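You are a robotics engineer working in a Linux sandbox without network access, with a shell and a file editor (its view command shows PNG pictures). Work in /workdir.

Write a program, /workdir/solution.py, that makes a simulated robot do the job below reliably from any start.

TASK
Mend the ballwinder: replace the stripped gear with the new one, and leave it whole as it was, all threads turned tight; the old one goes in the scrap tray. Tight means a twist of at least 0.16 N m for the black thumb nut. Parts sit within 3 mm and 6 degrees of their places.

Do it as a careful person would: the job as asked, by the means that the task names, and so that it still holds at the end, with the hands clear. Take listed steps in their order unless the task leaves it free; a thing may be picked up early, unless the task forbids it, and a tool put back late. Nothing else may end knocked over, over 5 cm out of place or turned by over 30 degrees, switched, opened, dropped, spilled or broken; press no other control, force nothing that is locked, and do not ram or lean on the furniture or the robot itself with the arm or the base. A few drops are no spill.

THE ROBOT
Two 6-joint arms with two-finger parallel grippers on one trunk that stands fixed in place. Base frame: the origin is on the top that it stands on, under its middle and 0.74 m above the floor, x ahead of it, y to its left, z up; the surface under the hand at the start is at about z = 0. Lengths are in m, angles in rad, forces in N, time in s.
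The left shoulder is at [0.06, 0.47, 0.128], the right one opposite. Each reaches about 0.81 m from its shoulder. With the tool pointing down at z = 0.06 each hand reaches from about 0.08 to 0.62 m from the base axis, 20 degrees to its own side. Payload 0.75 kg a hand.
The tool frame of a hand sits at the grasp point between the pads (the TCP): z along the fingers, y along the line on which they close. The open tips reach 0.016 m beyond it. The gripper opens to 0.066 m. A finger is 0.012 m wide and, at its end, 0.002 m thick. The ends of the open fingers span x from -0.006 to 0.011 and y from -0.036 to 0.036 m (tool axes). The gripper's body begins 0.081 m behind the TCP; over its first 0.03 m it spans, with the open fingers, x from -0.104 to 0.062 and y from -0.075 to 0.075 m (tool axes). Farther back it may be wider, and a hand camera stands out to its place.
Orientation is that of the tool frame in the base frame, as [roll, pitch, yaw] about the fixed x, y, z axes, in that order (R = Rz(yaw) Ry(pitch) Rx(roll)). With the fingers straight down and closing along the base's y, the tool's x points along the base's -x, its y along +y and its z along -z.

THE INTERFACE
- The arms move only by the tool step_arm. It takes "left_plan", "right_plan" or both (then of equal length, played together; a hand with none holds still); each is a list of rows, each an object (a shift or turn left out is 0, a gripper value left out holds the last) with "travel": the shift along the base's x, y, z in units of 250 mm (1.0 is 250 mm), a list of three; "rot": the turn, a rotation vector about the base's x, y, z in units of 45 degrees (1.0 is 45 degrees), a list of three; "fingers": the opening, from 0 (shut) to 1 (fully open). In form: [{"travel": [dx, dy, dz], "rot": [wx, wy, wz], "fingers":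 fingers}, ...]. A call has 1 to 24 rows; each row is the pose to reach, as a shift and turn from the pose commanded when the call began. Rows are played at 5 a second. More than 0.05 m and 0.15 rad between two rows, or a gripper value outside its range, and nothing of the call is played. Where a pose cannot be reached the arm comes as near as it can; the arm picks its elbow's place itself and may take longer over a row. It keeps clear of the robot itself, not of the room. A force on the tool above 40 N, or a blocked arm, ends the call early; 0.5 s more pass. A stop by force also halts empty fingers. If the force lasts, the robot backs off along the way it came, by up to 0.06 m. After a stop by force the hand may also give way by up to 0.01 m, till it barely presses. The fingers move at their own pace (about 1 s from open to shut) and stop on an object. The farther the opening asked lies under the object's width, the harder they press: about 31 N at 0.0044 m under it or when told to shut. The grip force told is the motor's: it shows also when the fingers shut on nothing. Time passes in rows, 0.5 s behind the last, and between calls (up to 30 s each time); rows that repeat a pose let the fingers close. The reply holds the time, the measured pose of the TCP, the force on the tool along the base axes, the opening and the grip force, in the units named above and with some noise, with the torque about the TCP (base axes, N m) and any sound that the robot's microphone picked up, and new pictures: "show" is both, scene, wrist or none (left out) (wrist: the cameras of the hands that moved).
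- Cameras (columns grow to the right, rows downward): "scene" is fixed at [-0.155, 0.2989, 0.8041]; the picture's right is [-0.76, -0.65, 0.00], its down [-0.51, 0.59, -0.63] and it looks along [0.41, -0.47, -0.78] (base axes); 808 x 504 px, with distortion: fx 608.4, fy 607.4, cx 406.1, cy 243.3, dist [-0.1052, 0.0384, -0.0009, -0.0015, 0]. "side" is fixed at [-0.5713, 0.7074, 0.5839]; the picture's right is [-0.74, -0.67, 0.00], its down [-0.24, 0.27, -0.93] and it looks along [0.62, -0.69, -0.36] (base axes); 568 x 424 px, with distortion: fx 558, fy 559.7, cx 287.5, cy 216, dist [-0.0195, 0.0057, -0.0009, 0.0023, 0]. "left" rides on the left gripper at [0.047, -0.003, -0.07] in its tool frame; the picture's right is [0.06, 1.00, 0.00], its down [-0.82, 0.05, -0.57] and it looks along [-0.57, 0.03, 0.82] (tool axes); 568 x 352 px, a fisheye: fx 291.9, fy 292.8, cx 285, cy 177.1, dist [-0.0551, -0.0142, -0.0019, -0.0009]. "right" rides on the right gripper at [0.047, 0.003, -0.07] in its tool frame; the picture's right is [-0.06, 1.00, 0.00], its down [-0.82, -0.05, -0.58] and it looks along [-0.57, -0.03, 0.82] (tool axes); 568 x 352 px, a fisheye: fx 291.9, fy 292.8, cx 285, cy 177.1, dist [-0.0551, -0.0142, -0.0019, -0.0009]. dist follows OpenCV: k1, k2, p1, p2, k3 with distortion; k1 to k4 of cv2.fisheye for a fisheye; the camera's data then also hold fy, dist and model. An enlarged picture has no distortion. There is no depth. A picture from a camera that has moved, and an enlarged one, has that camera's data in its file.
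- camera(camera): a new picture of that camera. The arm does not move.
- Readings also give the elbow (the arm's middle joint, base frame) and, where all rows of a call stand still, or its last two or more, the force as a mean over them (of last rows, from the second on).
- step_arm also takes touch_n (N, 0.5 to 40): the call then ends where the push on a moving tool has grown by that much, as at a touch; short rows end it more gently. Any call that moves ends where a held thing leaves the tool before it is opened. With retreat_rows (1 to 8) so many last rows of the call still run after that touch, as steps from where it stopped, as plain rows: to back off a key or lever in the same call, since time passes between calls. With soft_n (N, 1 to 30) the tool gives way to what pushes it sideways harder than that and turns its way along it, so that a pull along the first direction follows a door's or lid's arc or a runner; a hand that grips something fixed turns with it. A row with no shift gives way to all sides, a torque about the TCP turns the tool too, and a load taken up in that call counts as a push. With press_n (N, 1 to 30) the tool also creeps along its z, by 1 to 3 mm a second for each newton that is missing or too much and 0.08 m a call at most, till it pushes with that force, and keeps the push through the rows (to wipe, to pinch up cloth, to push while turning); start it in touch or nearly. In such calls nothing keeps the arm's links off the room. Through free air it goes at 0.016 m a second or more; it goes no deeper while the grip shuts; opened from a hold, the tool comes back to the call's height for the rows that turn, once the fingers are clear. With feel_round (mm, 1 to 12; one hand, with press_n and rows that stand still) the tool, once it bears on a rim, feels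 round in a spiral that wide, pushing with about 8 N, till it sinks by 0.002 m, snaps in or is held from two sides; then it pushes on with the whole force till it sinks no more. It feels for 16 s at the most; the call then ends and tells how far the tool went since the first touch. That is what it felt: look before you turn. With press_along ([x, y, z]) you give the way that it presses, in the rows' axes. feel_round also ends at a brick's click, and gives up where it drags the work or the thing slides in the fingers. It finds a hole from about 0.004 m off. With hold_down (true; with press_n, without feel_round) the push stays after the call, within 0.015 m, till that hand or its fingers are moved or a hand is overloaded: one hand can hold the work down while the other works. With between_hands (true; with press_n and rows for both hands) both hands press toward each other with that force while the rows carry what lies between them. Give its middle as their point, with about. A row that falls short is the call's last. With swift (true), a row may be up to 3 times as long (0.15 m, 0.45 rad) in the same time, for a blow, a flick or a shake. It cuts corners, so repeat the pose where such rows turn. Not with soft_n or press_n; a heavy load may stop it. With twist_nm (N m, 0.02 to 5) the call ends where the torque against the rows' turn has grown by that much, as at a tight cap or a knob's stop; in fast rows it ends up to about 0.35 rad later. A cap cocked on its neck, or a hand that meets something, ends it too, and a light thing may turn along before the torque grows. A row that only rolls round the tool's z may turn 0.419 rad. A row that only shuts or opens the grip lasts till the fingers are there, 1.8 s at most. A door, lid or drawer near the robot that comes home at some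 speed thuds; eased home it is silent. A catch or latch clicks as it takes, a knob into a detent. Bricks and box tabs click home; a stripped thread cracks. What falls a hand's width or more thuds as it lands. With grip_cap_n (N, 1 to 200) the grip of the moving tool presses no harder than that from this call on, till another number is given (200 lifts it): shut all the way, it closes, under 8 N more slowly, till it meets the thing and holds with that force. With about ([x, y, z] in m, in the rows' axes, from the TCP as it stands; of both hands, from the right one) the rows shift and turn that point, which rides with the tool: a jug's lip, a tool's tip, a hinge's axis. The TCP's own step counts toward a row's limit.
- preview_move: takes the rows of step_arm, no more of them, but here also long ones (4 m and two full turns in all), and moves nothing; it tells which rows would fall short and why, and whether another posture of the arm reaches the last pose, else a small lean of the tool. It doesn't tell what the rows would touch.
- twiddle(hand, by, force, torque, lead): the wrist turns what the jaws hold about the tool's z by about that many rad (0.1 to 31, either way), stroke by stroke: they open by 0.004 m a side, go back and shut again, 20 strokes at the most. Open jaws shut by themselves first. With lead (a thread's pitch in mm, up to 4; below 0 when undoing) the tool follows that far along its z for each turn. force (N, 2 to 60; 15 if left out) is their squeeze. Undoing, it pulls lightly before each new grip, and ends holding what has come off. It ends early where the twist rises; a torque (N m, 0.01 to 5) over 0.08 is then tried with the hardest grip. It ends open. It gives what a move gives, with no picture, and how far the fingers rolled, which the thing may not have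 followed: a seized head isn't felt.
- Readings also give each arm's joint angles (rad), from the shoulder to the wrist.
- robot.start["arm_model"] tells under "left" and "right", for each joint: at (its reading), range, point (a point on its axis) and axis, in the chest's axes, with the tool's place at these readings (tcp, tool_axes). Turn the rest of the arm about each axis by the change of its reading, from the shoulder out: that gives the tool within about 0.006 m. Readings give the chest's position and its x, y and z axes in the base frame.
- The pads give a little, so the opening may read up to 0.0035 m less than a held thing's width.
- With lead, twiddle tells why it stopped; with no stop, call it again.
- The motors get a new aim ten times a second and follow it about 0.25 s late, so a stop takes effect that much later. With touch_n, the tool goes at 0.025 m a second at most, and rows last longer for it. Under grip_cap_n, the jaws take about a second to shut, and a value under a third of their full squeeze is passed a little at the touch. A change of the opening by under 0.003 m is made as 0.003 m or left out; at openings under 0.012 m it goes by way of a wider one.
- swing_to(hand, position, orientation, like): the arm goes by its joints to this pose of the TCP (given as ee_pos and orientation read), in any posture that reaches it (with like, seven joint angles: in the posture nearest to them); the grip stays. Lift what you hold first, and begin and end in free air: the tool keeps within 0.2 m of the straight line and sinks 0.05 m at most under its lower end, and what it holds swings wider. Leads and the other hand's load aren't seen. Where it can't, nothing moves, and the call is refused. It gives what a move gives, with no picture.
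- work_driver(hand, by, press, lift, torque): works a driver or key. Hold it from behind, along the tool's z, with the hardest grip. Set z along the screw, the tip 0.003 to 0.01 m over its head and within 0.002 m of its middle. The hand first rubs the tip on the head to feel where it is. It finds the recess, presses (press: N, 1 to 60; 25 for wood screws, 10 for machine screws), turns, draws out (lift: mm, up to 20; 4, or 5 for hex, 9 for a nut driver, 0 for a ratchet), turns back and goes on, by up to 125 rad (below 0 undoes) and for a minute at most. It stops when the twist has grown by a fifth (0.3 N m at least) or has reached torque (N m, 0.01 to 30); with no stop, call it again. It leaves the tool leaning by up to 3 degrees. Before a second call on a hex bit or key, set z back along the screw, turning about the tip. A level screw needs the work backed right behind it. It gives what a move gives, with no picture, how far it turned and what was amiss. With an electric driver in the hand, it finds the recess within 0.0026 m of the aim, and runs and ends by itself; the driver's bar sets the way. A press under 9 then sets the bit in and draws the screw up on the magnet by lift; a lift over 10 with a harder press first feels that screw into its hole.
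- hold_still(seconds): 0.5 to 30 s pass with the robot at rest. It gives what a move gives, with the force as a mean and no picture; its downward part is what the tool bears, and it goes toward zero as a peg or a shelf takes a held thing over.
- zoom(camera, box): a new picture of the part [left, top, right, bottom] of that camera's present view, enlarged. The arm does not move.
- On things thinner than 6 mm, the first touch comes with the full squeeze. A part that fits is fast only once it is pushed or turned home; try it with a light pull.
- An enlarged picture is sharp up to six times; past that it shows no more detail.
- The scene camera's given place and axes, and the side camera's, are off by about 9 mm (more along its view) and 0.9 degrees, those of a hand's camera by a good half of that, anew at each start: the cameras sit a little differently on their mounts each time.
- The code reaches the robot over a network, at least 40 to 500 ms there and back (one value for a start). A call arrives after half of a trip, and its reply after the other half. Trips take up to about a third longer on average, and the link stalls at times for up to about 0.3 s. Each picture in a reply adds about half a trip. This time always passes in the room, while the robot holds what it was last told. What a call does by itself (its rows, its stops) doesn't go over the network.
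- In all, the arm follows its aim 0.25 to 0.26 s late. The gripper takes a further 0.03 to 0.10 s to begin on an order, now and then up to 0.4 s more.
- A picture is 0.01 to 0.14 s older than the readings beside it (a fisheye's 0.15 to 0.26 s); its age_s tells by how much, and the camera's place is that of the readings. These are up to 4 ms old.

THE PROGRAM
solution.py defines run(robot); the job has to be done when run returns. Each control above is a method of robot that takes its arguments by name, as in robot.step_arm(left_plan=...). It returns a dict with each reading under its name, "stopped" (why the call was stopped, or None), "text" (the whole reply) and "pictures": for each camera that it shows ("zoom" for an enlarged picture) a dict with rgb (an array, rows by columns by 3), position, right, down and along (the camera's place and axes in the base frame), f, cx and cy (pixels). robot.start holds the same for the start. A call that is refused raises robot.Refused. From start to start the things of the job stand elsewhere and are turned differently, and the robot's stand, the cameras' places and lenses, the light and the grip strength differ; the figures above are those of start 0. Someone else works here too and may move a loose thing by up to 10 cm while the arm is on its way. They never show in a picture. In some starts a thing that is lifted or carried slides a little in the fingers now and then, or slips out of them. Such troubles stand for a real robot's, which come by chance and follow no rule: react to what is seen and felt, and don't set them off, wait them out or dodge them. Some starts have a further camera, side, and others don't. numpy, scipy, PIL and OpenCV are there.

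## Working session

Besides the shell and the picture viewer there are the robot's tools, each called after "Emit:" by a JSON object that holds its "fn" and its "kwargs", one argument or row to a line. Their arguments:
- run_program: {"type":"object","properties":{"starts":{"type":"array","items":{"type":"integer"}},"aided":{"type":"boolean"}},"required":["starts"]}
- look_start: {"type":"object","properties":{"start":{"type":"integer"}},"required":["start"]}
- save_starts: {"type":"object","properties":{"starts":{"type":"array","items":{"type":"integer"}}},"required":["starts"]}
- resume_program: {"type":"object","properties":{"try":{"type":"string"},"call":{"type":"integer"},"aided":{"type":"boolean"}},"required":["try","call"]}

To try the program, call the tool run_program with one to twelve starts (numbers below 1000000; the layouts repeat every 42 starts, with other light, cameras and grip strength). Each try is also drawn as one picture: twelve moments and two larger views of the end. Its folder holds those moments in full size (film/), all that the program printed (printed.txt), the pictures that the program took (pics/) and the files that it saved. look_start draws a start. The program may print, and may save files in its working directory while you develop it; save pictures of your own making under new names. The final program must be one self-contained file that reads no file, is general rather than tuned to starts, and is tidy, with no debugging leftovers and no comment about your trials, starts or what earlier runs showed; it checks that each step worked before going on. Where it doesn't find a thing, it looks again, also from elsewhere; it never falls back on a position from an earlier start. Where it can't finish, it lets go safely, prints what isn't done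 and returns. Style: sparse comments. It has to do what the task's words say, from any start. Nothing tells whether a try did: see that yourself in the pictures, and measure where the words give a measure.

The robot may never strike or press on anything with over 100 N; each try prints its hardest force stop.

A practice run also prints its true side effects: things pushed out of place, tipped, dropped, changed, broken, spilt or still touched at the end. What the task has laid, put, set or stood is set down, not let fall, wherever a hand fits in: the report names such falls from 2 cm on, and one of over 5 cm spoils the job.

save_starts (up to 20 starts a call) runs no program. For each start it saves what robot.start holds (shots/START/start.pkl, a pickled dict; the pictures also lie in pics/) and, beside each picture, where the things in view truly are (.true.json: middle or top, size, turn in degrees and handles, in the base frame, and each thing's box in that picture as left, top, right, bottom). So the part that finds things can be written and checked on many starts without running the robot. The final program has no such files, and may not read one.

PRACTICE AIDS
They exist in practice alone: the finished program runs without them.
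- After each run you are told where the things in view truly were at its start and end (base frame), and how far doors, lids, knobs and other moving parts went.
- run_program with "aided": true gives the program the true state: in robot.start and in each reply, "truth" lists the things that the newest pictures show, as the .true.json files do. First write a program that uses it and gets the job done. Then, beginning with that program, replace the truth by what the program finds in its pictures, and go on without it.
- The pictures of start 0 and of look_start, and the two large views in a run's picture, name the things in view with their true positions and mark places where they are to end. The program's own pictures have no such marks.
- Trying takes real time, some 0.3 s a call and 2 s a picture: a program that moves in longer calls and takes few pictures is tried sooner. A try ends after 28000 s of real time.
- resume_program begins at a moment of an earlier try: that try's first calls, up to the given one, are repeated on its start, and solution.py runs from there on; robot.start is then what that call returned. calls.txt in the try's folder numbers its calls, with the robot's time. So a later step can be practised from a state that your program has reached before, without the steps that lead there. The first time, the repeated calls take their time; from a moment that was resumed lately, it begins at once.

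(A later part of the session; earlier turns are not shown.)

```bash
cd /workdir; ls; wc -l src/*.py dev/*.py; cat src/a_geom.py src/b_view.py
```

```text
dev
pics
runs
shots
solution.py
src
start0
    86 src/a_geom.py
   383 src/b_view.py
   144 src/c_shapes.py
   222 src/d_hand.py
    38 src/devlog.py
   357 src/e_bench.py
   324 src/f_job.py
    30 dev/clear.py
    12 dev/clear2.py
    27 dev/clear3.py
    45 dev/draw.py
    17 dev/drift.py
    21 dev/drive.py
    20 dev/ed.py
    12 dev/ex.py
    48 dev/fing.py
     9 dev/fr.py
    15 dev/fr2.py
   149 dev/h.py
    25 dev/kin.py
    14 dev/look.py
    31 dev/meas.py
    12 dev/meas2.py
    16 dev/meas3.py
    12 dev/mont.py
     9 dev/orth.py
    22 dev/ov.py
    17 dev/t_spot.py
    15 dev/tips.py
    37 dev/wind.py
  2169 total
from itertools import chain

import cv2
import numpy as np
from scipy.linalg import block_diag
from scipy.spatial import ConvexHull
from scipy.spatial.transform import Rotation

MM = 1e-3
DEG = np.pi / 180


# ---------------------------------------------------------------- poses

def pose(p=(0, 0, 0), w=(0, 0, 0)):
    T = np.eye(4)
    T[:3, :3] = cv2.Rodrigues(np.array(w, float))[0]
    T[:3, 3] = p
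    return T


def inv(T):
    U = np.eye(4)
    U[:3, :3] = T[:3, :3].T
    U[:3, 3] = -T[:3, :3].T @ T[:3, 3]
    return U


def apply(T, P):
    return np.asarray(P) @ T[:3, :3].T + T[:3, 3]


def rotvec(R):
    return Rotation.from_matrix(R[:3, :3]).as_rotvec()


def gap(A, B):
    """Shift and turn, in outer axes, that lead from pose A to pose B."""
    return np.r_[B[:3, 3] - A[:3, 3], rotvec(B[:3, :3] @ A[:3, :3].T)]


def moved(T, d):
    U = pose(T[:3, 3] + d[:3], d[3:])
    U[:3, :3] = U[:3, :3] @ T[:3, :3]
    return U


def raised(T, dz):
    return pose((0, 0, dz)) @ T


def flat(x, y, z=0.0, yaw=0.0):
    return pose((x, y, z), (0, 0, yaw))


def down(p, yaw, lean=0.0):
    """Tool pose with the fingers down, leaning toward yaw, where the camera looks too."""
    return flat(*p, yaw) @ pose(w=(0, np.pi - lean, 0))


def yaw_of(T):
    return np.arctan2(T[1, 0], T[0, 0])


def heading(T):
    return np.arctan2(-T[0, 1], T[1, 1])


def tilt_of(T):
    return np.arccos(np.clip(T[2, 2], -1, 1))


def spins(count):
    return [flat(0, 0, 0, 2 * np.pi * i / count) for i in range(count)]


def wrap(a, period=2 * np.pi):
    return (a + period / 2) % period - period / 2


def norm(v):
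    return float(np.linalg.norm(v))


def sigmas(mm, degrees):
    return np.r_[np.broadcast_to(mm, 3) * MM, np.broadcast_to(degrees, 3) * DEG]
from a_geom import *  # BUILD


# ---------------------------------------------------------------- pictures

class View:
    """A picture with its lens; points are given in the camera's frame."""

    def __init__(self, picture):
        self.rgb = picture["rgb"].astype(np.float32)
        self.f = np.array([picture["f"], picture.get("fy") or picture["f"]])
        self.centre = np.array([picture["cx"], picture["cy"]])
        self.dist = picture.get("dist")
        self.fisheye = picture.get("model") == "fisheye"
        self.stated = pose(picture["position"],
                           rotvec(np.c_[picture["right"], picture["down"], picture["along"]]))
        lit = np.ones(self.rgb.shape[:2], np.uint8)
        if self.fisheye:
            v, u = np.indices(lit.shape)
            lit[np.hypot(u - self.centre[0], v - self.centre[1]) > 0.49 * lit.shape[1]] = 0
        lit = cv2.erode(lit, np.ones((5, 5), np.uint8), borderValue=0)
        self.maps = {"lit": lit.astype(np.float32)}

    def project(self, P):
        x, y, z = np.moveaxis(np.asarray(P, float), -1, 0)
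        if self.fisheye:
            r = np.hypot(x, y) + 1e-12
            t = np.minimum(np.arctan2(r, z), 1.35)
            scale = t * np.polyval([*self.dist[::-1], 1], t * t) / r
            x, y = x * scale, y * scale
        else:
            z = np.maximum(z, 0.3 * np.hypot(x, y) + 1e-6)
            x, y = x / z, y / z
            if self.dist is not None:
                k1, k2, p1, p2, k3 = self.dist
                r2 = np.minimum(x * x + y * y, 1.2)
                scale = np.polyval([k3, k2, k1, 1], r2)
                x, y = (x * scale + 2 * p1 * x * y + p2 * (r2 + 2 * x * x),
                        y * scale + 2 * p2 * x * y + p1 * (r2 + 2 * y * y))
        return np.stack([x, y], -1) * self.f + self.centre

    def map(self, name):
        if name not in self.maps:
            self.maps[name] = TONES[name](self).astype(np.float32)
        return self.maps[name]

    def edge_distances(self):
        """Distance to the nearest edge, for each of eight edge directions."""
        if "edges" not in self.maps:
            root = cv2.GaussianBlur(np.sqrt(self.rgb + 10), (0, 0), 0.9)
            gx, gy = (cv2.Sobel(root, cv2.CV_32F, *d) * 25 for d in ((1, 0), (0, 1)))
            channel = (gx * gx + gy * gy).argmax(-1)[..., None]
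            gx, gy = (np.take_along_axis(g, channel, -1)[..., 0] for g in (gx, gy))
            edge = cv2.Canny(gx.astype(np.int16), gy.astype(np.int16), 30, 60, L2gradient=True) * self.maps["lit"] > 0
            angle = np.arctan2(gy, gx)
            self.maps["edges"] = np.array([
                cv2.distanceTransform(np.uint8(~edge | (abs(wrap(angle - k * np.pi / 8, np.pi)) > 0.4)),
                                      cv2.DIST_L2, 3) for k in range(8)])
        return self.maps["edges"]

    def sample(self, name, uv):
        return sample(self.map(name), uv)

    def shows(self, uv):
        return self.sample("lit", uv) > 0.99


def sample(image, uv):
    count = uv[..., 0].size
    grid = np.zeros((-(-count // 1000) * 1000 or 1000, 2), np.float32)
    grid[:count] = uv.reshape(-1, 2)
    out = cv2.remap(image, grid.reshape(-1, 1000, 2), None, cv2.INTER_LINEAR, borderMode=cv2.BORDER_REPLICATE)
    return out.reshape(len(grid), -1)[:count].reshape(uv.shape[:-1] + image.shape[2:])


def ramp(x, zero, one):
    return np.clip((x - zero) / (one - zero), 0, 1)


def ratio(view, i, j):
    return view.map("log")[..., i] - view.map("log")[..., j]


def lightness(view):
    """Logarithm of each channel against the green of the table's wood."""
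    wood = view.map("wood") > 0.5
    return view.map("log") - np.median(view.map("log")[wood | ~wood.any(), 1])


TONES = {
    "tone": lambda v: cv2.GaussianBlur(v.rgb, (0, 0), 0.7),
    "log": lambda v: np.log(v.map("tone") + 8),
    "dark": lambda v: -np.log(v.map("tone").max(-1) + 15),
    "red": lambda v: ramp(ratio(v, 0, 1) - ratio(v, 1, 2), 0.45, 0.7),
    "yellow": lambda v: ramp(ratio(v, 1, 2) - ratio(v, 0, 1), 0.45, 0.75) * ramp(ratio(v, 0, 1), 0.0, 0.1),
    "green": lambda v: ramp(ratio(v, 1, 0), 0.0, 0.2) * ramp(ratio(v, 1, 2), -0.25, -0.1),
    "blue": lambda v: ramp(ratio(v, 2, 0), 0.25, 0.5) * ramp(ratio(v, 2, 1), 0.1, 0.3),
    "wood": lambda v: ramp(ratio(v, 0, 1), 0.17, 0.27) * (1 - v.map("red")) * (1 - v.map("yellow")),
    "plain": lambda v: (1 - ramp(ratio(v, 0, 1), 0.17, 0.27)) * (1 - v.map("green")) * (1 - v.map("blue")),
    "pale": lambda v: v.map("plain") * ramp(lightness(v)[..., 1], -0.3, 0.1),
    "black": lambda v: ramp(lightness(v).max(-1), 0.05, -0.35) * (1 - v.map("green")) * (1 - v.map("blue")),
}


# ---------------------------------------------------------------- shapes

class Shape:
    """Convex solids and their edges; sizes are given in mm."""

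    def __init__(self, step=1.5):
        self.step = step
        self.points, self.tangents = np.zeros((0, 3)), np.zeros((0, 3))
        self.solids, self.drums = [], []

    def add(self, P, tangent):
        self.points = np.r_[self.points, P * MM]
        self.tangents = np.r_[self.tangents, np.broadcast_to(tangent, P.shape)]
        return self

    def spread(self, length):
        n = max(int(length / self.step + 0.37), 2)
        return (np.arange(n)[:, None] + 0.5) / n

    def line(self, *corners):
        for a, b in zip(np.array(corners[:-1], float), np.array(corners[1:], float)):
            self.add(a + (b - a) * self.spread(norm(b - a)), (b - a) / norm(b - a))
        return self

    def ring(self, z, r, x=0, y=0):
        t = 2 * np.pi * self.spread(max(2 * np.pi * r, 24 * self.step))
        return self.add(np.c_[x + r * np.cos(t), y + r * np.sin(t), z + 0 * t],
                        np.c_[-np.sin(t), np.cos(t), 0 * t])

    def solid(self, corners):
        corners = np.array(corners, float) * MM
        planes = np.unique(ConvexHull(corners).equations.round(6), axis=0)
        self.solids.append((corners, planes))
        return self

    def box(self, x0, x1, y0, y1, z0, z1):
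        loop = [(x0, y0), (x1, y0), (x1, y1), (x0, y1), (x0, y0)]
        for z in (z0, z1):
            self.line(*[(*c, z) for c in loop])
        for c in loop[:4]:
            self.line((*c, z0), (*c, z1))
        return self.solid([(*c, z) for c in loop[:4] for z in (z0, z1)])

    def drum(self, z0, z1, r0, r1=None, x=0, y=0, rims=(0, 1)):
        ends = (z0, r0), (z1, r1 or r0)
        for i in rims:
            self.ring(*ends[i], x, y)
        t = self.spread(z1 - z0)
        self.drums.append((np.array([x, y]) * MM, (ends[0] + np.subtract(*ends[::-1]) * t) * MM,
                           (ends[1][1] - r0) / (z1 - z0)))
        turn = np.arange(20) * np.pi / 10
        return self.solid([(x + r * np.cos(a), y + r * np.sin(a), z) for z, r in ends for a in turn])

    def edges(self, eye):
        """Edge points and their directions, with the drums' outlines as seen from eye."""
        points, tangents = [self.points], [self.tangents]
        for centre, zr, slope in self.drums:
            d = eye[:2] - centre
            cosine = (zr[0, 1] + slope * (eye[2] - zr[0, 0])) / (norm(d) + 1e-9)
            if abs(cosine) < 0.95:
                for a in np.arctan2(d[1], d[0]) + np.array([-1, 1]) * np.arccos(cosine):
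                    u = np.array([np.cos(a), np.sin(a)])
                    points.append(np.c_[centre + zr[:, 1:] * u, zr[:, 0]])
                    tangents.append(np.tile([*slope * u, 1], (len(zr), 1)))
        return np.vstack(points), np.vstack(tangents)

    def hides(self, eye, P, grow):
        hidden = np.zeros(len(P), bool)
        for _, planes in self.solids:
            start = planes[:, :3] @ eye + planes[:, 3] - grow
            rate = (P - eye) @ planes[:, :3].T + 1e-15
            t = -start / rate
            enter = np.where(rate < 0, t, 0).max(1, initial=0)
            hidden |= enter < np.where(rate > 0, t, 1).min(1, initial=1)
        return hidden


def visible_edges(shape, T, screens):
    """The edges of a shape at T (camera frame) that neither it nor the screens hide."""
    eye = inv(T)[:3, 3]
    P, D = shape.edges(eye)
    seen = ~shape.hides(eye, P, -0.15 * MM)
    P, D = P[seen], D[seen]
    for screen, S, grow in screens:
        S = inv(S)
        seen = ~screen.hides(S[:3, 3], apply(S @ T, P), grow)
        P, D = P[seen], D[seen]
    return P, D


def edge_pixels(view, T, P, D):
    uv = view.project(apply(T, P))
    along = view.project(apply(T, P + 0.2 * MM * D)) - uv
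    along /= np.linalg.norm(along, axis=-1, keepdims=True) + 1e-12
    return uv, along[..., ::-1] * (1, -1)


def find_edges(view, uv, normal, reach, least=0.35):
    """Offset along each normal to the best edge within reach, and its weight."""
    steps = np.arange(-reach - 1.5, reach + 1.6, 0.5)
    across = uv[:, None] + steps[:, None] * normal[:, None]
    side = normal[:, None, ::-1] * (1, -1)
    profile = sum(view.sample("tone", across + k * side) for k in (-1, 0, 1)) / 3
    profile /= 2 * np.sqrt(profile.mean((1, 2), keepdims=True) + 10)
    g = np.linalg.norm(profile[:, 4:] - profile[:, :-4], axis=-1) * view.shows(across[:, 2:-2])
    before, here, after = g[:, :-2], g[:, 1:-1], g[:, 2:]
    offsets = steps[3:-3]
    peaks = np.where((here >= before) & (here > after) & (here > least), here, 0)
    best = (np.sqrt(peaks) * np.exp(-(offsets / reach) ** 2)).argmax(1)
    a, b, c, peak = (m[np.arange(len(uv)), best] for m in (before, here, after, peaks))
    fine = np.clip(0.25 * (a - c) / np.minimum(a - 2 * b + c, -1e-6), -0.25, 0.25)
    return offsets[best] + fine, np.clip(peak / (4 * least), 0, 1)


def firmness(sigma):
    return np.linalg.inv(sigma) if np.ndim(sigma) == 2 else np.diag(np.array(sigma, float) ** -2)


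def seek(view, layout, sigma, screens=()):
    """Random search, ever finer, for the place where the shapes' edges meet the picture's."""
    rng = np.random.default_rng(0)
    x = np.zeros(len(sigma))
    items = layout(x)
    nudged = [layout(x + d) for d in np.eye(len(x)) * 1e-5]
    found = []
    for i, (shape, T) in enumerate(items):
        P, D = visible_edges(shape, T, [*screens, *[(s, S, 0.0) for s, S in items[:i] + items[i + 1:]]])
        uv, normal = edge_pixels(view, T, P, D)
        J = np.stack([view.project(apply(n[i][1], P)) - uv for n in nudged], -1) * 1e5
        seen = view.shows(uv)
        found.append((uv[seen], normal[seen], J[seen]))
    uv, normal, J = (np.concatenate(m) for m in zip(*found))
    if len(uv) < 10:
        return x
    way = np.round(np.arctan2(normal[:, 1], normal[:, 0]) * 8 / np.pi).astype(int) % 8
    share = np.bincount(way)[way] ** -0.7
    used = rng.choice(len(uv), min(len(uv), 300), False, share / share.sum())
    uv, way, J = uv[used], way[used], J[used].reshape(-1, len(x))
    distances, prior, motion = view.edge_distances(), firmness(sigma), J.T @ J / len(uv)
    limit = np.array(distances.shape[:0:-1]) - 1
    spread = np.sqrt(np.trace(np.linalg.solve(prior, motion)))
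    best = np.zeros((1, len(x)))
    for stage, scale in enumerate(np.geomspace(max(spread / 2.5, 1.5), 0.5, 7)):
        cover = np.linalg.inv(prior + motion / scale ** 2 if stage else prior / 1.5)
        tries = rng.multivariate_normal(0 * x, cover, 800 if stage else 2500, check_valid="ignore")
        tries = np.r_[best, tries + best[np.arange(len(tries)) % len(best)]]
        at = np.clip(np.rint(uv + (tries @ J.T).reshape(len(tries), -1, 2)), 0, limit).astype(int)
        cost = np.minimum(distances[way, at[..., 1], at[..., 0]] / (1.5 * scale + 1.5), 1).mean(1)
        cost += 0.002 * ((tries @ prior) * tries).sum(1)
        best = tries[cost.argsort()[:max(60 >> stage, 8)]]
    return best[0]


def fit(views, layout, x, sigma, screens=(), reaches=(4, 3, 2, 2)):
    """Fit x so that the shapes of layout(x) lie on the pictures' edges.

    Gives x, its covariance, and the share of edge points matched in the worst direction.
    """
    x = np.array(x, float)
    prior = firmness(sigma)
    for reach in reaches:
        items = layout(x)
        nudged = [layout(x + d) for d in np.eye(len(x)) * 1e-5]
        rows = [np.zeros((0, len(x) + 4))]
        for i, (shape, T) in enumerate(items):
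            others = [(s, S, 0.0) for s, S in items[:i] + items[i + 1:]]
            all_P, all_D = visible_edges(shape, T, [*screens, *others])
            for view in views:
                uv, normal = edge_pixels(view, T, all_P, all_D)
                seen = view.shows(uv)
                if seen.any():
                    P, uv, normal = all_P[seen], uv[seen], normal[seen]
                    J = [((view.project(apply(n[i][1], P)) - uv) * normal).sum(1) * 1e5 for n in nudged]
                    offset, weight = find_edges(view, uv, normal, reach)
                    rows.append(np.c_[np.transpose(J), offset, weight, normal])
        rows = np.vstack(rows)
        J, offset, weight, normal = rows[:, :-4], rows[:, -4], rows[:, -3], rows[:, -2:]
        step = np.zeros(len(x))
        for scale in np.geomspace(reach, max(reach / 5, 0.5), 6):
            w = 0.25 * weight / (1 + ((offset - J @ step) / scale) ** 2) ** 2
            H = J.T @ (J * w[:, None]) + prior
            step = np.linalg.solve(H, J.T @ (w * offset) - prior @ x)
        x += step
    matched = normal[(weight > 0) & (abs(offset - J @ step) < 1.25)]
    shares = np.linalg.eigvals(np.linalg.solve(normal.T @ normal + np.eye(2), matched.T @ matched))
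    return x, np.linalg.inv(H), shares.real.min()


def outline(view, items, size=None, origin=(0, 0)):
    mask = np.zeros(size or view.rgb.shape[:2], np.uint8)
    for shape, T, *_ in items:
        for corners, _ in shape.solids:
            uv = view.project(apply(T, corners)) - origin
            cv2.fillConvexPoly(mask, cv2.convexHull(np.int32(uv * 16)), 1, shift=4)
    return mask


def grown(mask, pixels):
    return cv2.dilate(mask, cv2.getStructuringElement(cv2.MORPH_ELLIPSE, (2 * pixels + 1,) * 2))


CELL = 4 * MM
GRID = np.moveaxis(np.mgrid[-0.2:0.6:CELL, -0.52:0.52:CELL, 0:1][..., 0], 0, -1)


def cell_of(P):
    return tuple(np.clip(np.rint((P - GRID[0, 0])[..., k] / CELL), 0, GRID.shape[k] - 1).astype(int) for k in (0, 1))


class Sight:
    """Pictures from one place, and the shapes that stand in their way."""

    def __init__(self, views, camera, screens=()):
        self.views, self.view, self.camera, self.screens = views, views[0], camera, list(screens)

    def pixels(self, P):
        return self.view.project(apply(inv(self.camera), P))

    def hiding(self, parts):
        return self.screens + [(p.shape, inv(self.camera) @ p.pose, 0.0) for p in parts]

    def open_pixels(self, parts=()):
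        return self.view.map("lit") * (1 - grown(outline(self.view, self.hiding(parts)), 2))

    def plan(self, tone):
        """A tone as it lies on the table."""
        return sample(self.view.map(tone) * self.open_pixels(), self.pixels(GRID))

    def share(self, tone, part, T, others=()):
        """How much of the part's outline at T has this tone."""
        inside = outline(self.view, [(part.shape, inv(self.camera) @ T)])
        inside = inside * self.open_pixels([p for p in others if p.pose[2, 3] > T[2, 3] + 3 * MM])
        return (inside * self.view.map(tone)).sum() / (inside.sum() + 30)

    def spot(self, part, rests, others, near=None, within=1.0):
        """Poses at which the part's outline encloses its colour, best first, with their contrast."""
        known = self.open_pixels(others)
        image = (self.view.map(part.tone) - 0.5 * self.view.map("wood")) * known
        middle = np.mean([apply(T, part.middle) for T in rests], 0) * (0, 0, 1)
        plan = sample(image, self.pixels(GRID + middle))
        scale = part.width / CELL / 3
        blobs = cv2.GaussianBlur(plan, (0, 0), scale) - cv2.GaussianBlur(plan, (0, 0), 2.5 * scale)
        blobs *= cv2.GaussianBlur(np.maximum(plan, 0), (0, 0), scale)
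        if near is not None:
            blobs *= np.linalg.norm(GRID[..., :2] - near[:2], axis=-1) < within
        blobs *= blobs == grown(blobs, int(3 * scale))
        found = []
        for cell in np.argsort(-blobs, None)[:min(6, (blobs > 0.02).sum())]:
            seed = GRID.reshape(-1, 3)[cell]
            tries = [pose((seed - apply(T, part.middle)) * (1, 1, 0)) @ T for T in rests]
            tries = sorted((self.slide(part, T, image, known) for T in tries), key=lambda m: -m[0])
            found += [self.slide(part, T, image, known) for _, T in tries[:4]]
        return sorted(found, key=lambda m: -m[0])

    def slide(self, part, T, image, known):
        uv = self.pixels(apply(T, part.corners))
        low, span = np.int32(uv.min(0)), np.int32(np.ptp(uv, axis=0)) + 2
        rim, reach = int(2 + 0.15 * span.min()), int(0.6 * span.max())
        if span.max() > 600:
            return 0.0, T
        inside = outline(self.view, [(part.shape, inv(self.camera) @ T)], tuple(span[::-1] + 2 * rim), low - rim)
        shift = np.c_[np.eye(2), rim + reach - low]
        crops = [cv2.warpAffine(m, shift, (span + 2 * (rim + reach)).tolist()) for m in (image, known)]
        contrast = 0
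        for sign, mask in ((1, inside), (-1, grown(inside, rim) - inside)):
            total, seen = (cv2.matchTemplate(m, np.float32(mask / max(mask.sum(), 1)), cv2.TM_CCORR) for m in crops)
            contrast += sign * total / np.maximum(seen, 0.7)
        _, best, _, at = cv2.minMaxLoc(contrast)
        here, *beside = self.pixels(apply(T, part.middle) + np.eye(3, k=-1) * MM)
        step = np.linalg.lstsq(np.transpose(beside - here), np.subtract(at, reach), rcond=None)[0] * MM
        return best, pose((*step, 0)) @ T

    def match(self, part, T, sigma, others, frame=None):
        """Refine a pose on the part's edges; sigma is in the axes of frame. Gives the score and the pose."""
        frame = T if frame is None else frame
        to_camera, local, screens = inv(self.camera) @ frame, inv(frame) @ T, self.hiding(others)
        layout = lambda x: [(part.shape, to_camera @ pose(x[:3], x[3:]) @ local)]
        x, _, score = fit(self.views, layout, seek(self.view, layout, sigma, screens), sigma, screens)
        return score, frame @ pose(x[:3], x[3:]) @ local
```

```bash
cd /workdir; cat src/c_shapes.py src/d_hand.py
```

```text
from b_view import *  # BUILD


def fingers(opening):
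    shape = Shape(1.0)
    for side in (1, -1):
        flip = np.array([1, side, 1])
        root = np.array([0, opening / MM / 2, 0])
        shape.line(*(root + [(14.95, 14.83, -14.05), (9.05, 1.56, 15.95), (9.05, -0.02, 15.95),
                             (-0.72, -0.15, 15.6), (-22.89, 6.07, -44.4)]) * flip)
        shape.solid((root + [(9.05, 0, 15.95), (9.05, 1.5, 15.95), (-0.7, -0.1, 15.6), (-0.7, 1.5, 15.6),
                             (22.7, 32.3, -54), (22.7, 7.3, -54), (-26.3, 7.2, -54), (-26.3, 32, -54)]) * flip)
        shape.solid((root + [(x, y, z) for x in (12, 28) for y in (6, 26) for z in (-38, -62)]) * flip)
    return shape


def find_mount(views, opening, stated):
    """The hand camera's true pose in the tool frame, from the outline of the fingers."""
    shape, view = fingers(opening), views[0]
    P, D = shape.points[::3], shape.tangents[::3]
    inward = 5 * edge_pixels(view, inv(stated), P, D)[1] * np.sign(P[:, 1:2])
    shifts = np.mgrid[-18:19:2, -16:17:2, -24:25:3].reshape(3, -1).T * MM
    uv = view.project(apply(inv(stated), P - shifts[:, None]))
    contrast = np.clip(view.sample("dark", uv + inward) - view.sample("dark", uv - inward), -0.7, 0.7)
    x, _, score = fit(views, lambda x: [(shape, inv(moved(stated, x)))],
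                      np.r_[shifts[contrast.mean(1).argmax()], 0, 0, 0],
                      [6 * MM] * 3 + [0.35 * DEG] * 3, reaches=(10, 6, 4, 2, 2))
    return moved(stated, x) if score > 0.6 else None


# ---------------------------------------------------------------- parts

class Part:
    """A thing whose origin is on its axis at its foot, and which rides on a parent: a hand, the winder or none.

    In mm: home is its seat on the winder (along, up), tips the height of the fingertips on it, entry the height
    over the seat at which it meets its pins, and handle where it is held when it has fallen over.
    tilts are the ways it can lie on the table, in degrees about x and y, the upright one first.
    """

    def __init__(self, name, tone, shape, width=0, home=(0, 0), tips=0, entry=0, handle=(0, 0, 0),
                 tilts=((0, 0),), headings=None):
        self.name, self.tone, self.shape, self.tilts, self.headings = name, tone, shape, tilts, headings
        self.width, self.tips, self.entry, self.handle = width * MM, tips * MM, entry * MM, np.array(handle) * MM
        self.home = flat(home[0] * MM, 0, home[1] * MM)
        self.corners = np.vstack([corners for corners, _ in shape.solids])
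        self.middle = (self.corners.min(0) + self.corners.max(0)) / 2
        self.dots = np.r_[self.corners[::3], shape.points[::8]]
        self.parent, self.local = None, None
        self.lost = self.fast = False

    @property
    def pose(self):
        return self.parent.pose @ self.local if self.parent else self.local

    @property
    def centre(self):
        return apply(self.pose, self.middle)

    @property
    def top(self):
        return apply(self.pose, self.corners)[:, 2].max()

    def place(self, T, parent):
        self.parent, self.local = parent, inv(parent.pose) @ T if parent else T

    def lying(self, T):
        """The pose turned like T in which the part rests on the table at the origin."""
        return pose(-np.r_[apply(T, self.middle)[:2], apply(T, self.corners)[:, 2].min()]) @ T

    def rests(self, tilt):
        T = self.lying(pose(w=np.r_[tilt, 0] * DEG))
        count = 48 if np.ptp(self.corners[:, 0]) > 0.2 else 24
        return [turn @ T for turn in spins(count if self.headings or tilt[0] % 180 else 1)]


class Winder:
    def __init__(self, belief):
        self.belief, self.block = belief, belief.add([10 * MM, 10 * MM, 2 * DEG])

    @property
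    def pose(self):
        x, y, yaw = self.belief.mean[self.block]
        return flat(x, y, 0, yaw)


def disc(z0, z1, r, x=0):
    return [(x + r * np.cos(a), r * np.sin(a), z) for z in (z0, z1) for a in np.arange(20) * np.pi / 10]


def base_shape():
    shape = Shape(2).box(-118, 118, -46, 46, 0, 3.2).box(-116.3, 116.3, -44.5, 44.5, 3.2, 16.6)
    for x in (-100, 100):
        shape.drum(17, 39, 7.8, x=x).drum(39, 57, 2.8, x=x, rims=(1,))
    return shape.solid(disc(17, 47, 4, 9)).ring(47, 3, 9)


def train_shape():
    shape = Shape()
    for x, top, r in ((-47, 28, 38), (-47, 63, 4.5), (41, 28, 14), (41, 63, 3.5)):
        shape.solid(disc(17, top, r, x))
    return shape


def gear_shape():
    shape = Shape(1).drum(10, 20, 9, rims=(1,)).ring(0, 4.3).ring(20, 4.3).solid(disc(0, 10, 21))
    for turn in range(0, 360, 18):
        for z in (0, 10):
            shape.line(*[(r * np.cos((turn + a) * DEG), r * np.sin((turn + a) * DEG), z)
                         for a, r in ((-6.7, 17.5), (-1.9, 22), (1.9, 22), (6.7, 17.5))])
    return shape


def bridge_shape():
    shape = Shape().box(-114, 114, -14, 14, 0, 6)
    for x, r in ((-100, 3.55), (-47, 6.5), (9, 4.65), (41, 5.6), (100, 3.55)):
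        shape.ring(6, r, x)
    return shape


def crank_shape():
    shape = Shape(1).drum(0, 20.4, 9.9).drum(20.7, 46.3, 8.3, y=-44)
    for x in (-7, 7):
        shape.line((x, -7, 20.7), (x, -50, 20.7)).line((x, -7, 16), (x, -50, 16))
    return shape.solid([(x, y, z) for x in (-7, 7) for y in (0, -25, -50) for z in (16, 20.7)])


def make_parts():
    cone = Shape().drum(0, 13, 19.2, rims=(0,)).drum(13, 18, 24.2).drum(18, 89, 16.2, 12.7, rims=(1,))
    nut = dict(shape=Shape(1).drum(0, 3.6, 7, rims=(0,)).drum(3.6, 14.6, 12.2).ring(0, 3.25).ring(14.6, 3.25),
               width=23, tips=3.5, entry=12, handle=(0, 0, 9), tilts=[(0, 0), (90, 0), (180, 0)])
    gear = dict(shape=gear_shape(), width=38, home=(9, 18), tips=3, entry=29, handle=(0, 0, 5),
                tilts=[(0, 0), (90, 0), (138, 0), (180, 0)])
    return [Part("base", "green", base_shape(), 92, headings=[0]),
            Part("gear train", "black", train_shape()),
            Part("tray", "blue", Shape(3).box(-60, 60, -45, 45, 0, 25), 90, headings=[0]),
            Part("cone", "pale", cone, 26, (41, 49), 66, 14, (0, 0, 52), [(0, 0), (100, 0)]),
            Part("crank", "red", crank_shape(), 19, (-47, 49), 4, 14, (0, -44, 36),
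                 [(22, 0), (0, 90), (0, -90), (-145, 0)], [-90]),
            Part("nut by the crank", "black", home=(-100, 45), **nut),
            Part("nut by the cone", "black", home=(100, 45), **nut),
            Part("bridge", "pale", bridge_shape(), 27, (0, 39), 0.5, 24, headings=[0, 180]),
            Part("stripped gear", "yellow", **gear),
            Part("new gear", "pale", **gear)]
from c_shapes import *  # BUILD


# ---------------------------------------------------------------- one arm

JOINTS = [0, 1, 3, 4, 5, 6]
PLAY = np.array([2.5, 11.0, 5.0, 1.5, 4.0, 2.5]) * 1e-3
STIFFNESS = np.array([60, 280, 240, 100, 200, 50.0])
SAG = 0.04
OPEN = 66 * MM
TIP = 16 * MM
PAD = 2.5 * MM
PITCH = 1 * MM
TOUCH = 8
CLOSE_UP = [150, 0, 420, 270]


class Trouble(Exception):
    pass


class Belief:
    """A Kalman filter over the arms' errors and the winder's place."""

    def __init__(self):
        self.mean, self.cover = np.zeros(0), np.zeros((0, 0))

    def add(self, sigma):
        block = slice(len(self.mean), len(self.mean) + len(sigma))
        self.mean = np.pad(self.mean, (0, len(sigma)))
        self.cover = np.pad(self.cover, (0, len(sigma)))
        self.loosen(block, sigma)
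        return block

    def loosen(self, block, sigma, keep=1.0):
        self.mean[block] *= keep
        self.cover[block] *= keep
        self.cover[:, block] *= keep
        self.cover[block, block] += np.diag(np.square(sigma))

    def learn(self, B, shift, cover):
        before = B @ self.cover @ B.T
        gain = self.cover @ B.T @ np.linalg.inv(before)
        share = (np.eye(len(B)) - cover @ np.linalg.inv(before))[:, :6] * sigmas(0.3, 0.15)
        self.mean += gain @ shift
        self.cover -= gain @ (before - cover - share @ share.T) @ gain.T


class Hand:
    """An arm whose true pose is its reading plus an error learnt from its camera."""

    def __init__(self, robot, name, belief):
        self.robot, self.name, self.belief = robot, name, belief
        model, chest = robot.start["arm_model"][name], np.array(robot.start["chest position"])
        self.zero, self.limits, self.axes = (np.array(model[k])[JOINTS] for k in ("at", "range", "axis"))
        self.pivots = np.array(model["point"])[JOINTS] + chest
        self.tool = pose(model["tcp"] + chest, rotvec(np.transpose(model["tool_axes"])))
        self.shoulder = self.pivots[1]
        self.snapped = False
        self.take(robot.start)
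        self.mount = inv(self.reading) @ View(robot.start["pictures"][name]).stated
        self.slack = np.zeros(6)
        self.steady = belief.add(np.r_[[2 * DEG] * 6, [0.06] * 2, sigmas(0.5, 0.3), sigmas(6, 1.5)])
        self.passing = belief.add(sigmas(1, 0.3))
        self.seen_at = self.reading
        self.held = None

    def forward(self, q):
        T, columns = np.eye(4), []
        for axis, pivot, turn in zip(self.axes, self.pivots, q - self.zero):
            columns.append((T[:3, :3] @ axis, apply(T, pivot)))
            T = T @ pose(pivot, axis * turn) @ pose(-pivot)
        T = T @ self.tool
        axes, pivots = np.transpose(columns, (1, 0, 2))
        return T, np.c_[np.cross(axes, T[:3, 3] - pivots), axes].T

    def joints_for(self, T, q):
        for _ in range(30):
            here, J = self.forward(q)
            miss = gap(here, T)
            if norm(miss) < 1e-6:
                break
            step = np.linalg.solve(J.T @ J + 1e-5 * np.eye(6), J.T @ miss)
            q = q + step / max(1, abs(step).max() / 0.4)
        return q

    def reaches(self, poses):
        q = self.q
        for T in poses:
            q = self.joints_for(T, np.r_[q[:5], self.roll(T) * ROLL_SIGN])
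            within = (q > self.limits[:, 0] + 0.05) & (q < self.limits[:, 1] - 0.05)
            if not within[:5].all() or norm(gap(self.forward(q)[0], T)) > MM:
                return False
        return True

    def take(self, reply):
        self.reply = reply
        get = lambda key: np.array(reply[f"{self.name}_{key}"])
        self.reading = pose(get("ee_pos"), Rotation.from_euler("xyz", get("orientation")).as_rotvec())
        self.q = self.joints_for(self.reading, get("joint angles")[JOINTS])
        self.opening, self.squeeze = float(get("opening")), float(get("finger_force"))
        self.force, self.torque = get("force"), get("wrist_torque")
        self.snapped |= "snap" in str(reply.get("heard"))

    def error_basis(self, q):
        T, J = self.forward(q)
        sag = [J[:, 1] * (norm(T[:2, 3] - self.shoulder[:2]) - 0.4), J[:, 2] * (abs(J[2, 2]) - 0.28)]
        B = np.zeros((6, len(self.belief.mean)))
        B[:, self.steady] = np.c_[J, np.transpose(sag), np.kron(np.eye(2), T[:3, :3]), np.eye(6)]
        B[:, self.passing] = np.eye(6)
        return B

    @property
    def pose(self):
        return moved(self.reading, self.error_basis(self.q) @ self.belief.mean)

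    def forget(self):
        """The passing part of the error fades with the way gone since the last picture."""
        way = gap(self.seen_at, self.reading)
        keep = 0.95 * np.exp(-norm(way[:3]) / 0.15 - norm(way[3:]) / 1.5)
        self.belief.loosen(self.passing, sigmas(1.5, 0.4) * np.sqrt(1 - keep ** 2), keep)
        self.seen_at = self.reading

    def sight(self):
        self.take(self.robot.hold_still(seconds=0.5))
        self.forget()
        views = [View(self.robot.camera(camera=self.name)["pictures"][self.name]),
                 View(self.robot.zoom(camera=self.name, box=CLOSE_UP)["pictures"]["zoom"])]
        return Sight(views, self.pose @ self.mount, [(fingers(self.opening), inv(self.mount), 1.5 * MM)])

    def bearing(self, p):
        return np.arctan2(p[1] - self.shoulder[1], p[0] - self.shoulder[0])

    def roll(self, T):
        return wrap(heading(T) - self.bearing(T[:3, 3]))

    def strain(self, T):
        return 0.003 * abs(self.roll(T)) + (abs(self.roll(T)) > 2.9)

    def reach(self, T):
        return norm(T[:2, 3] - self.shoulder[:2])

    def balls(self, opening):
        """Balls (x, y, z, r) in the tool frame that cover the hand and its load."""
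        finger = [(4, 2, 9, 7), (2, 6, -6, 11), (0, 12, -26, 18), (-2, 18, -52, 26)]
        balls = [(x, side * (y + opening / MM / 2), z, r) for x, y, z, r in finger for side in (1, -1)]
        balls += [(0, y, -94, 27) for y in (-55, -28, 0, 28, 55)]
        balls += [(-7, 0, -135, 36), (0, 0, -195, 36), (-55, 0, -125, 20), (-90, 0, -118, 28), (51, 0, -79, 17)]
        load = apply(self.held.local, self.held.dots) if self.held else np.zeros((0, 3))
        return np.r_[np.array(balls) * MM, np.pad(load, ((0, 0), (0, 1)))]

    def play(self, steps, opening=None, **options):
        """Run rows given as shifts and turns; tells whether they ran to their end."""
        rows = [{"travel": (d[:3] / 0.25).tolist(), "rot": (d[3:] / (45 * DEG)).tolist()} for d in np.array(steps, float)]
        for row, width in zip(rows, np.broadcast_to(opening, len(rows))) if opening is not None else ():
            row["fingers"] = float(np.clip(width / OPEN, 0, 1))
        aim = self.q + self.slack
        aim = self.joints_for(moved(self.forward(aim)[0], steps[-1]), aim)
        self.take(self.robot.step_arm(**{self.name + "_plan": rows}, **options))
        self.slack = np.clip(wrap(aim - self.q), -PLAY, PLAY)
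        if self.held and self.opening < self.held.width / 2:
            part, self.held = self.held, None
            part.place(part.pose, None)
            raise Trouble(f"the {part.name} slipped out of the fingers")
        return not self.reply["stopped"]

    def way_to(self, T):
        """The change of command that brings the hand to T, taking up the joints' play."""
        q = self.joints_for(moved(self.reading, gap(self.pose, T)), self.q)
        q = self.joints_for(moved(T, -self.error_basis(q) @ self.belief.mean), q)
        urge = np.clip((q - self.q) / 0.004, -1, 1)
        slack = self.slack + abs(urge) * (np.sign(urge) * PLAY - self.slack)
        return gap(self.forward(self.q + self.slack)[0], self.forward(q + slack)[0])

    def go(self, T, speed=0.12, opening=None, **options):
        way = self.way_to(T)
        n = int(max(norm(way[:3]) / speed * 5, norm(way[3:]) / 0.13)) + 1
        if n > 23:
            return (self.go(moved(self.pose, gap(self.pose, T) / 2), speed, opening, **options)
                    and self.go(T, speed, opening, **options))
        shares = np.arange(1, n + 1) / n if n < 3 else np.r_[(np.arange(n) + 0.6) / n, 1]
        return self.play(np.outer(shares, way), opening, **options)

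    def settle(self, T, across=0.6 * MM, height=1.2 * MM, turn=0.6 * DEG, tries=12):
        for _ in range(tries):
            miss = gap(self.pose, T)
            if norm(miss[:2]) < across and abs(miss[2]) < height and norm(miss[3:]) < turn:
                return True
            if not self.go(T if norm(miss[:3]) > 3 * MM else moved(self.pose, 0.7 * miss), 0.05) or self.force[2] > TOUCH:
                break
        return False

    def relax(self):
        self.play([gap(self.forward(self.q + self.slack)[0], self.forward(self.q)[0])])

    def open(self, opening):
        self.held = None
        self.play(np.zeros((2, 6)), opening, grip_cap_n=200)

    def shut(self, force=200):
        self.play(np.zeros((2, 6)), 0, grip_cap_n=force)

    def push(self, newtons):
        """Make the resting tool push down harder by this much, without drifting sideways."""
        J = self.forward(self.q)[1]
        return self.play([J @ (J[2] * -newtons / STIFFNESS)])

    def press(self, newtons, till_snap=False):
        for _ in range(14 if till_snap else 8):
            if abs(newtons - self.force[2]) < 3 or (till_snap and self.snapped):
                break
            self.push(np.clip((newtons - self.force[2]) / 2, -12, 5))

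    def ease(self):
        if self.force[2] > 4:
            self.press(1)

    def spin(self, turns, opening=None, **options):
        """Roll through these angles about the middle of the pads, following a thread."""
        axis = -self.reading[:3, 2] - SAG * (self.reading[:3, 3] - self.shoulder) * (1, 1, 0)
        steps = np.outer(turns, np.r_[0, 0, PITCH / (2 * np.pi), axis])
        return self.play(steps, opening, about=(self.pose[:3, 0] * PAD).tolist(), swift=True, **options)
```

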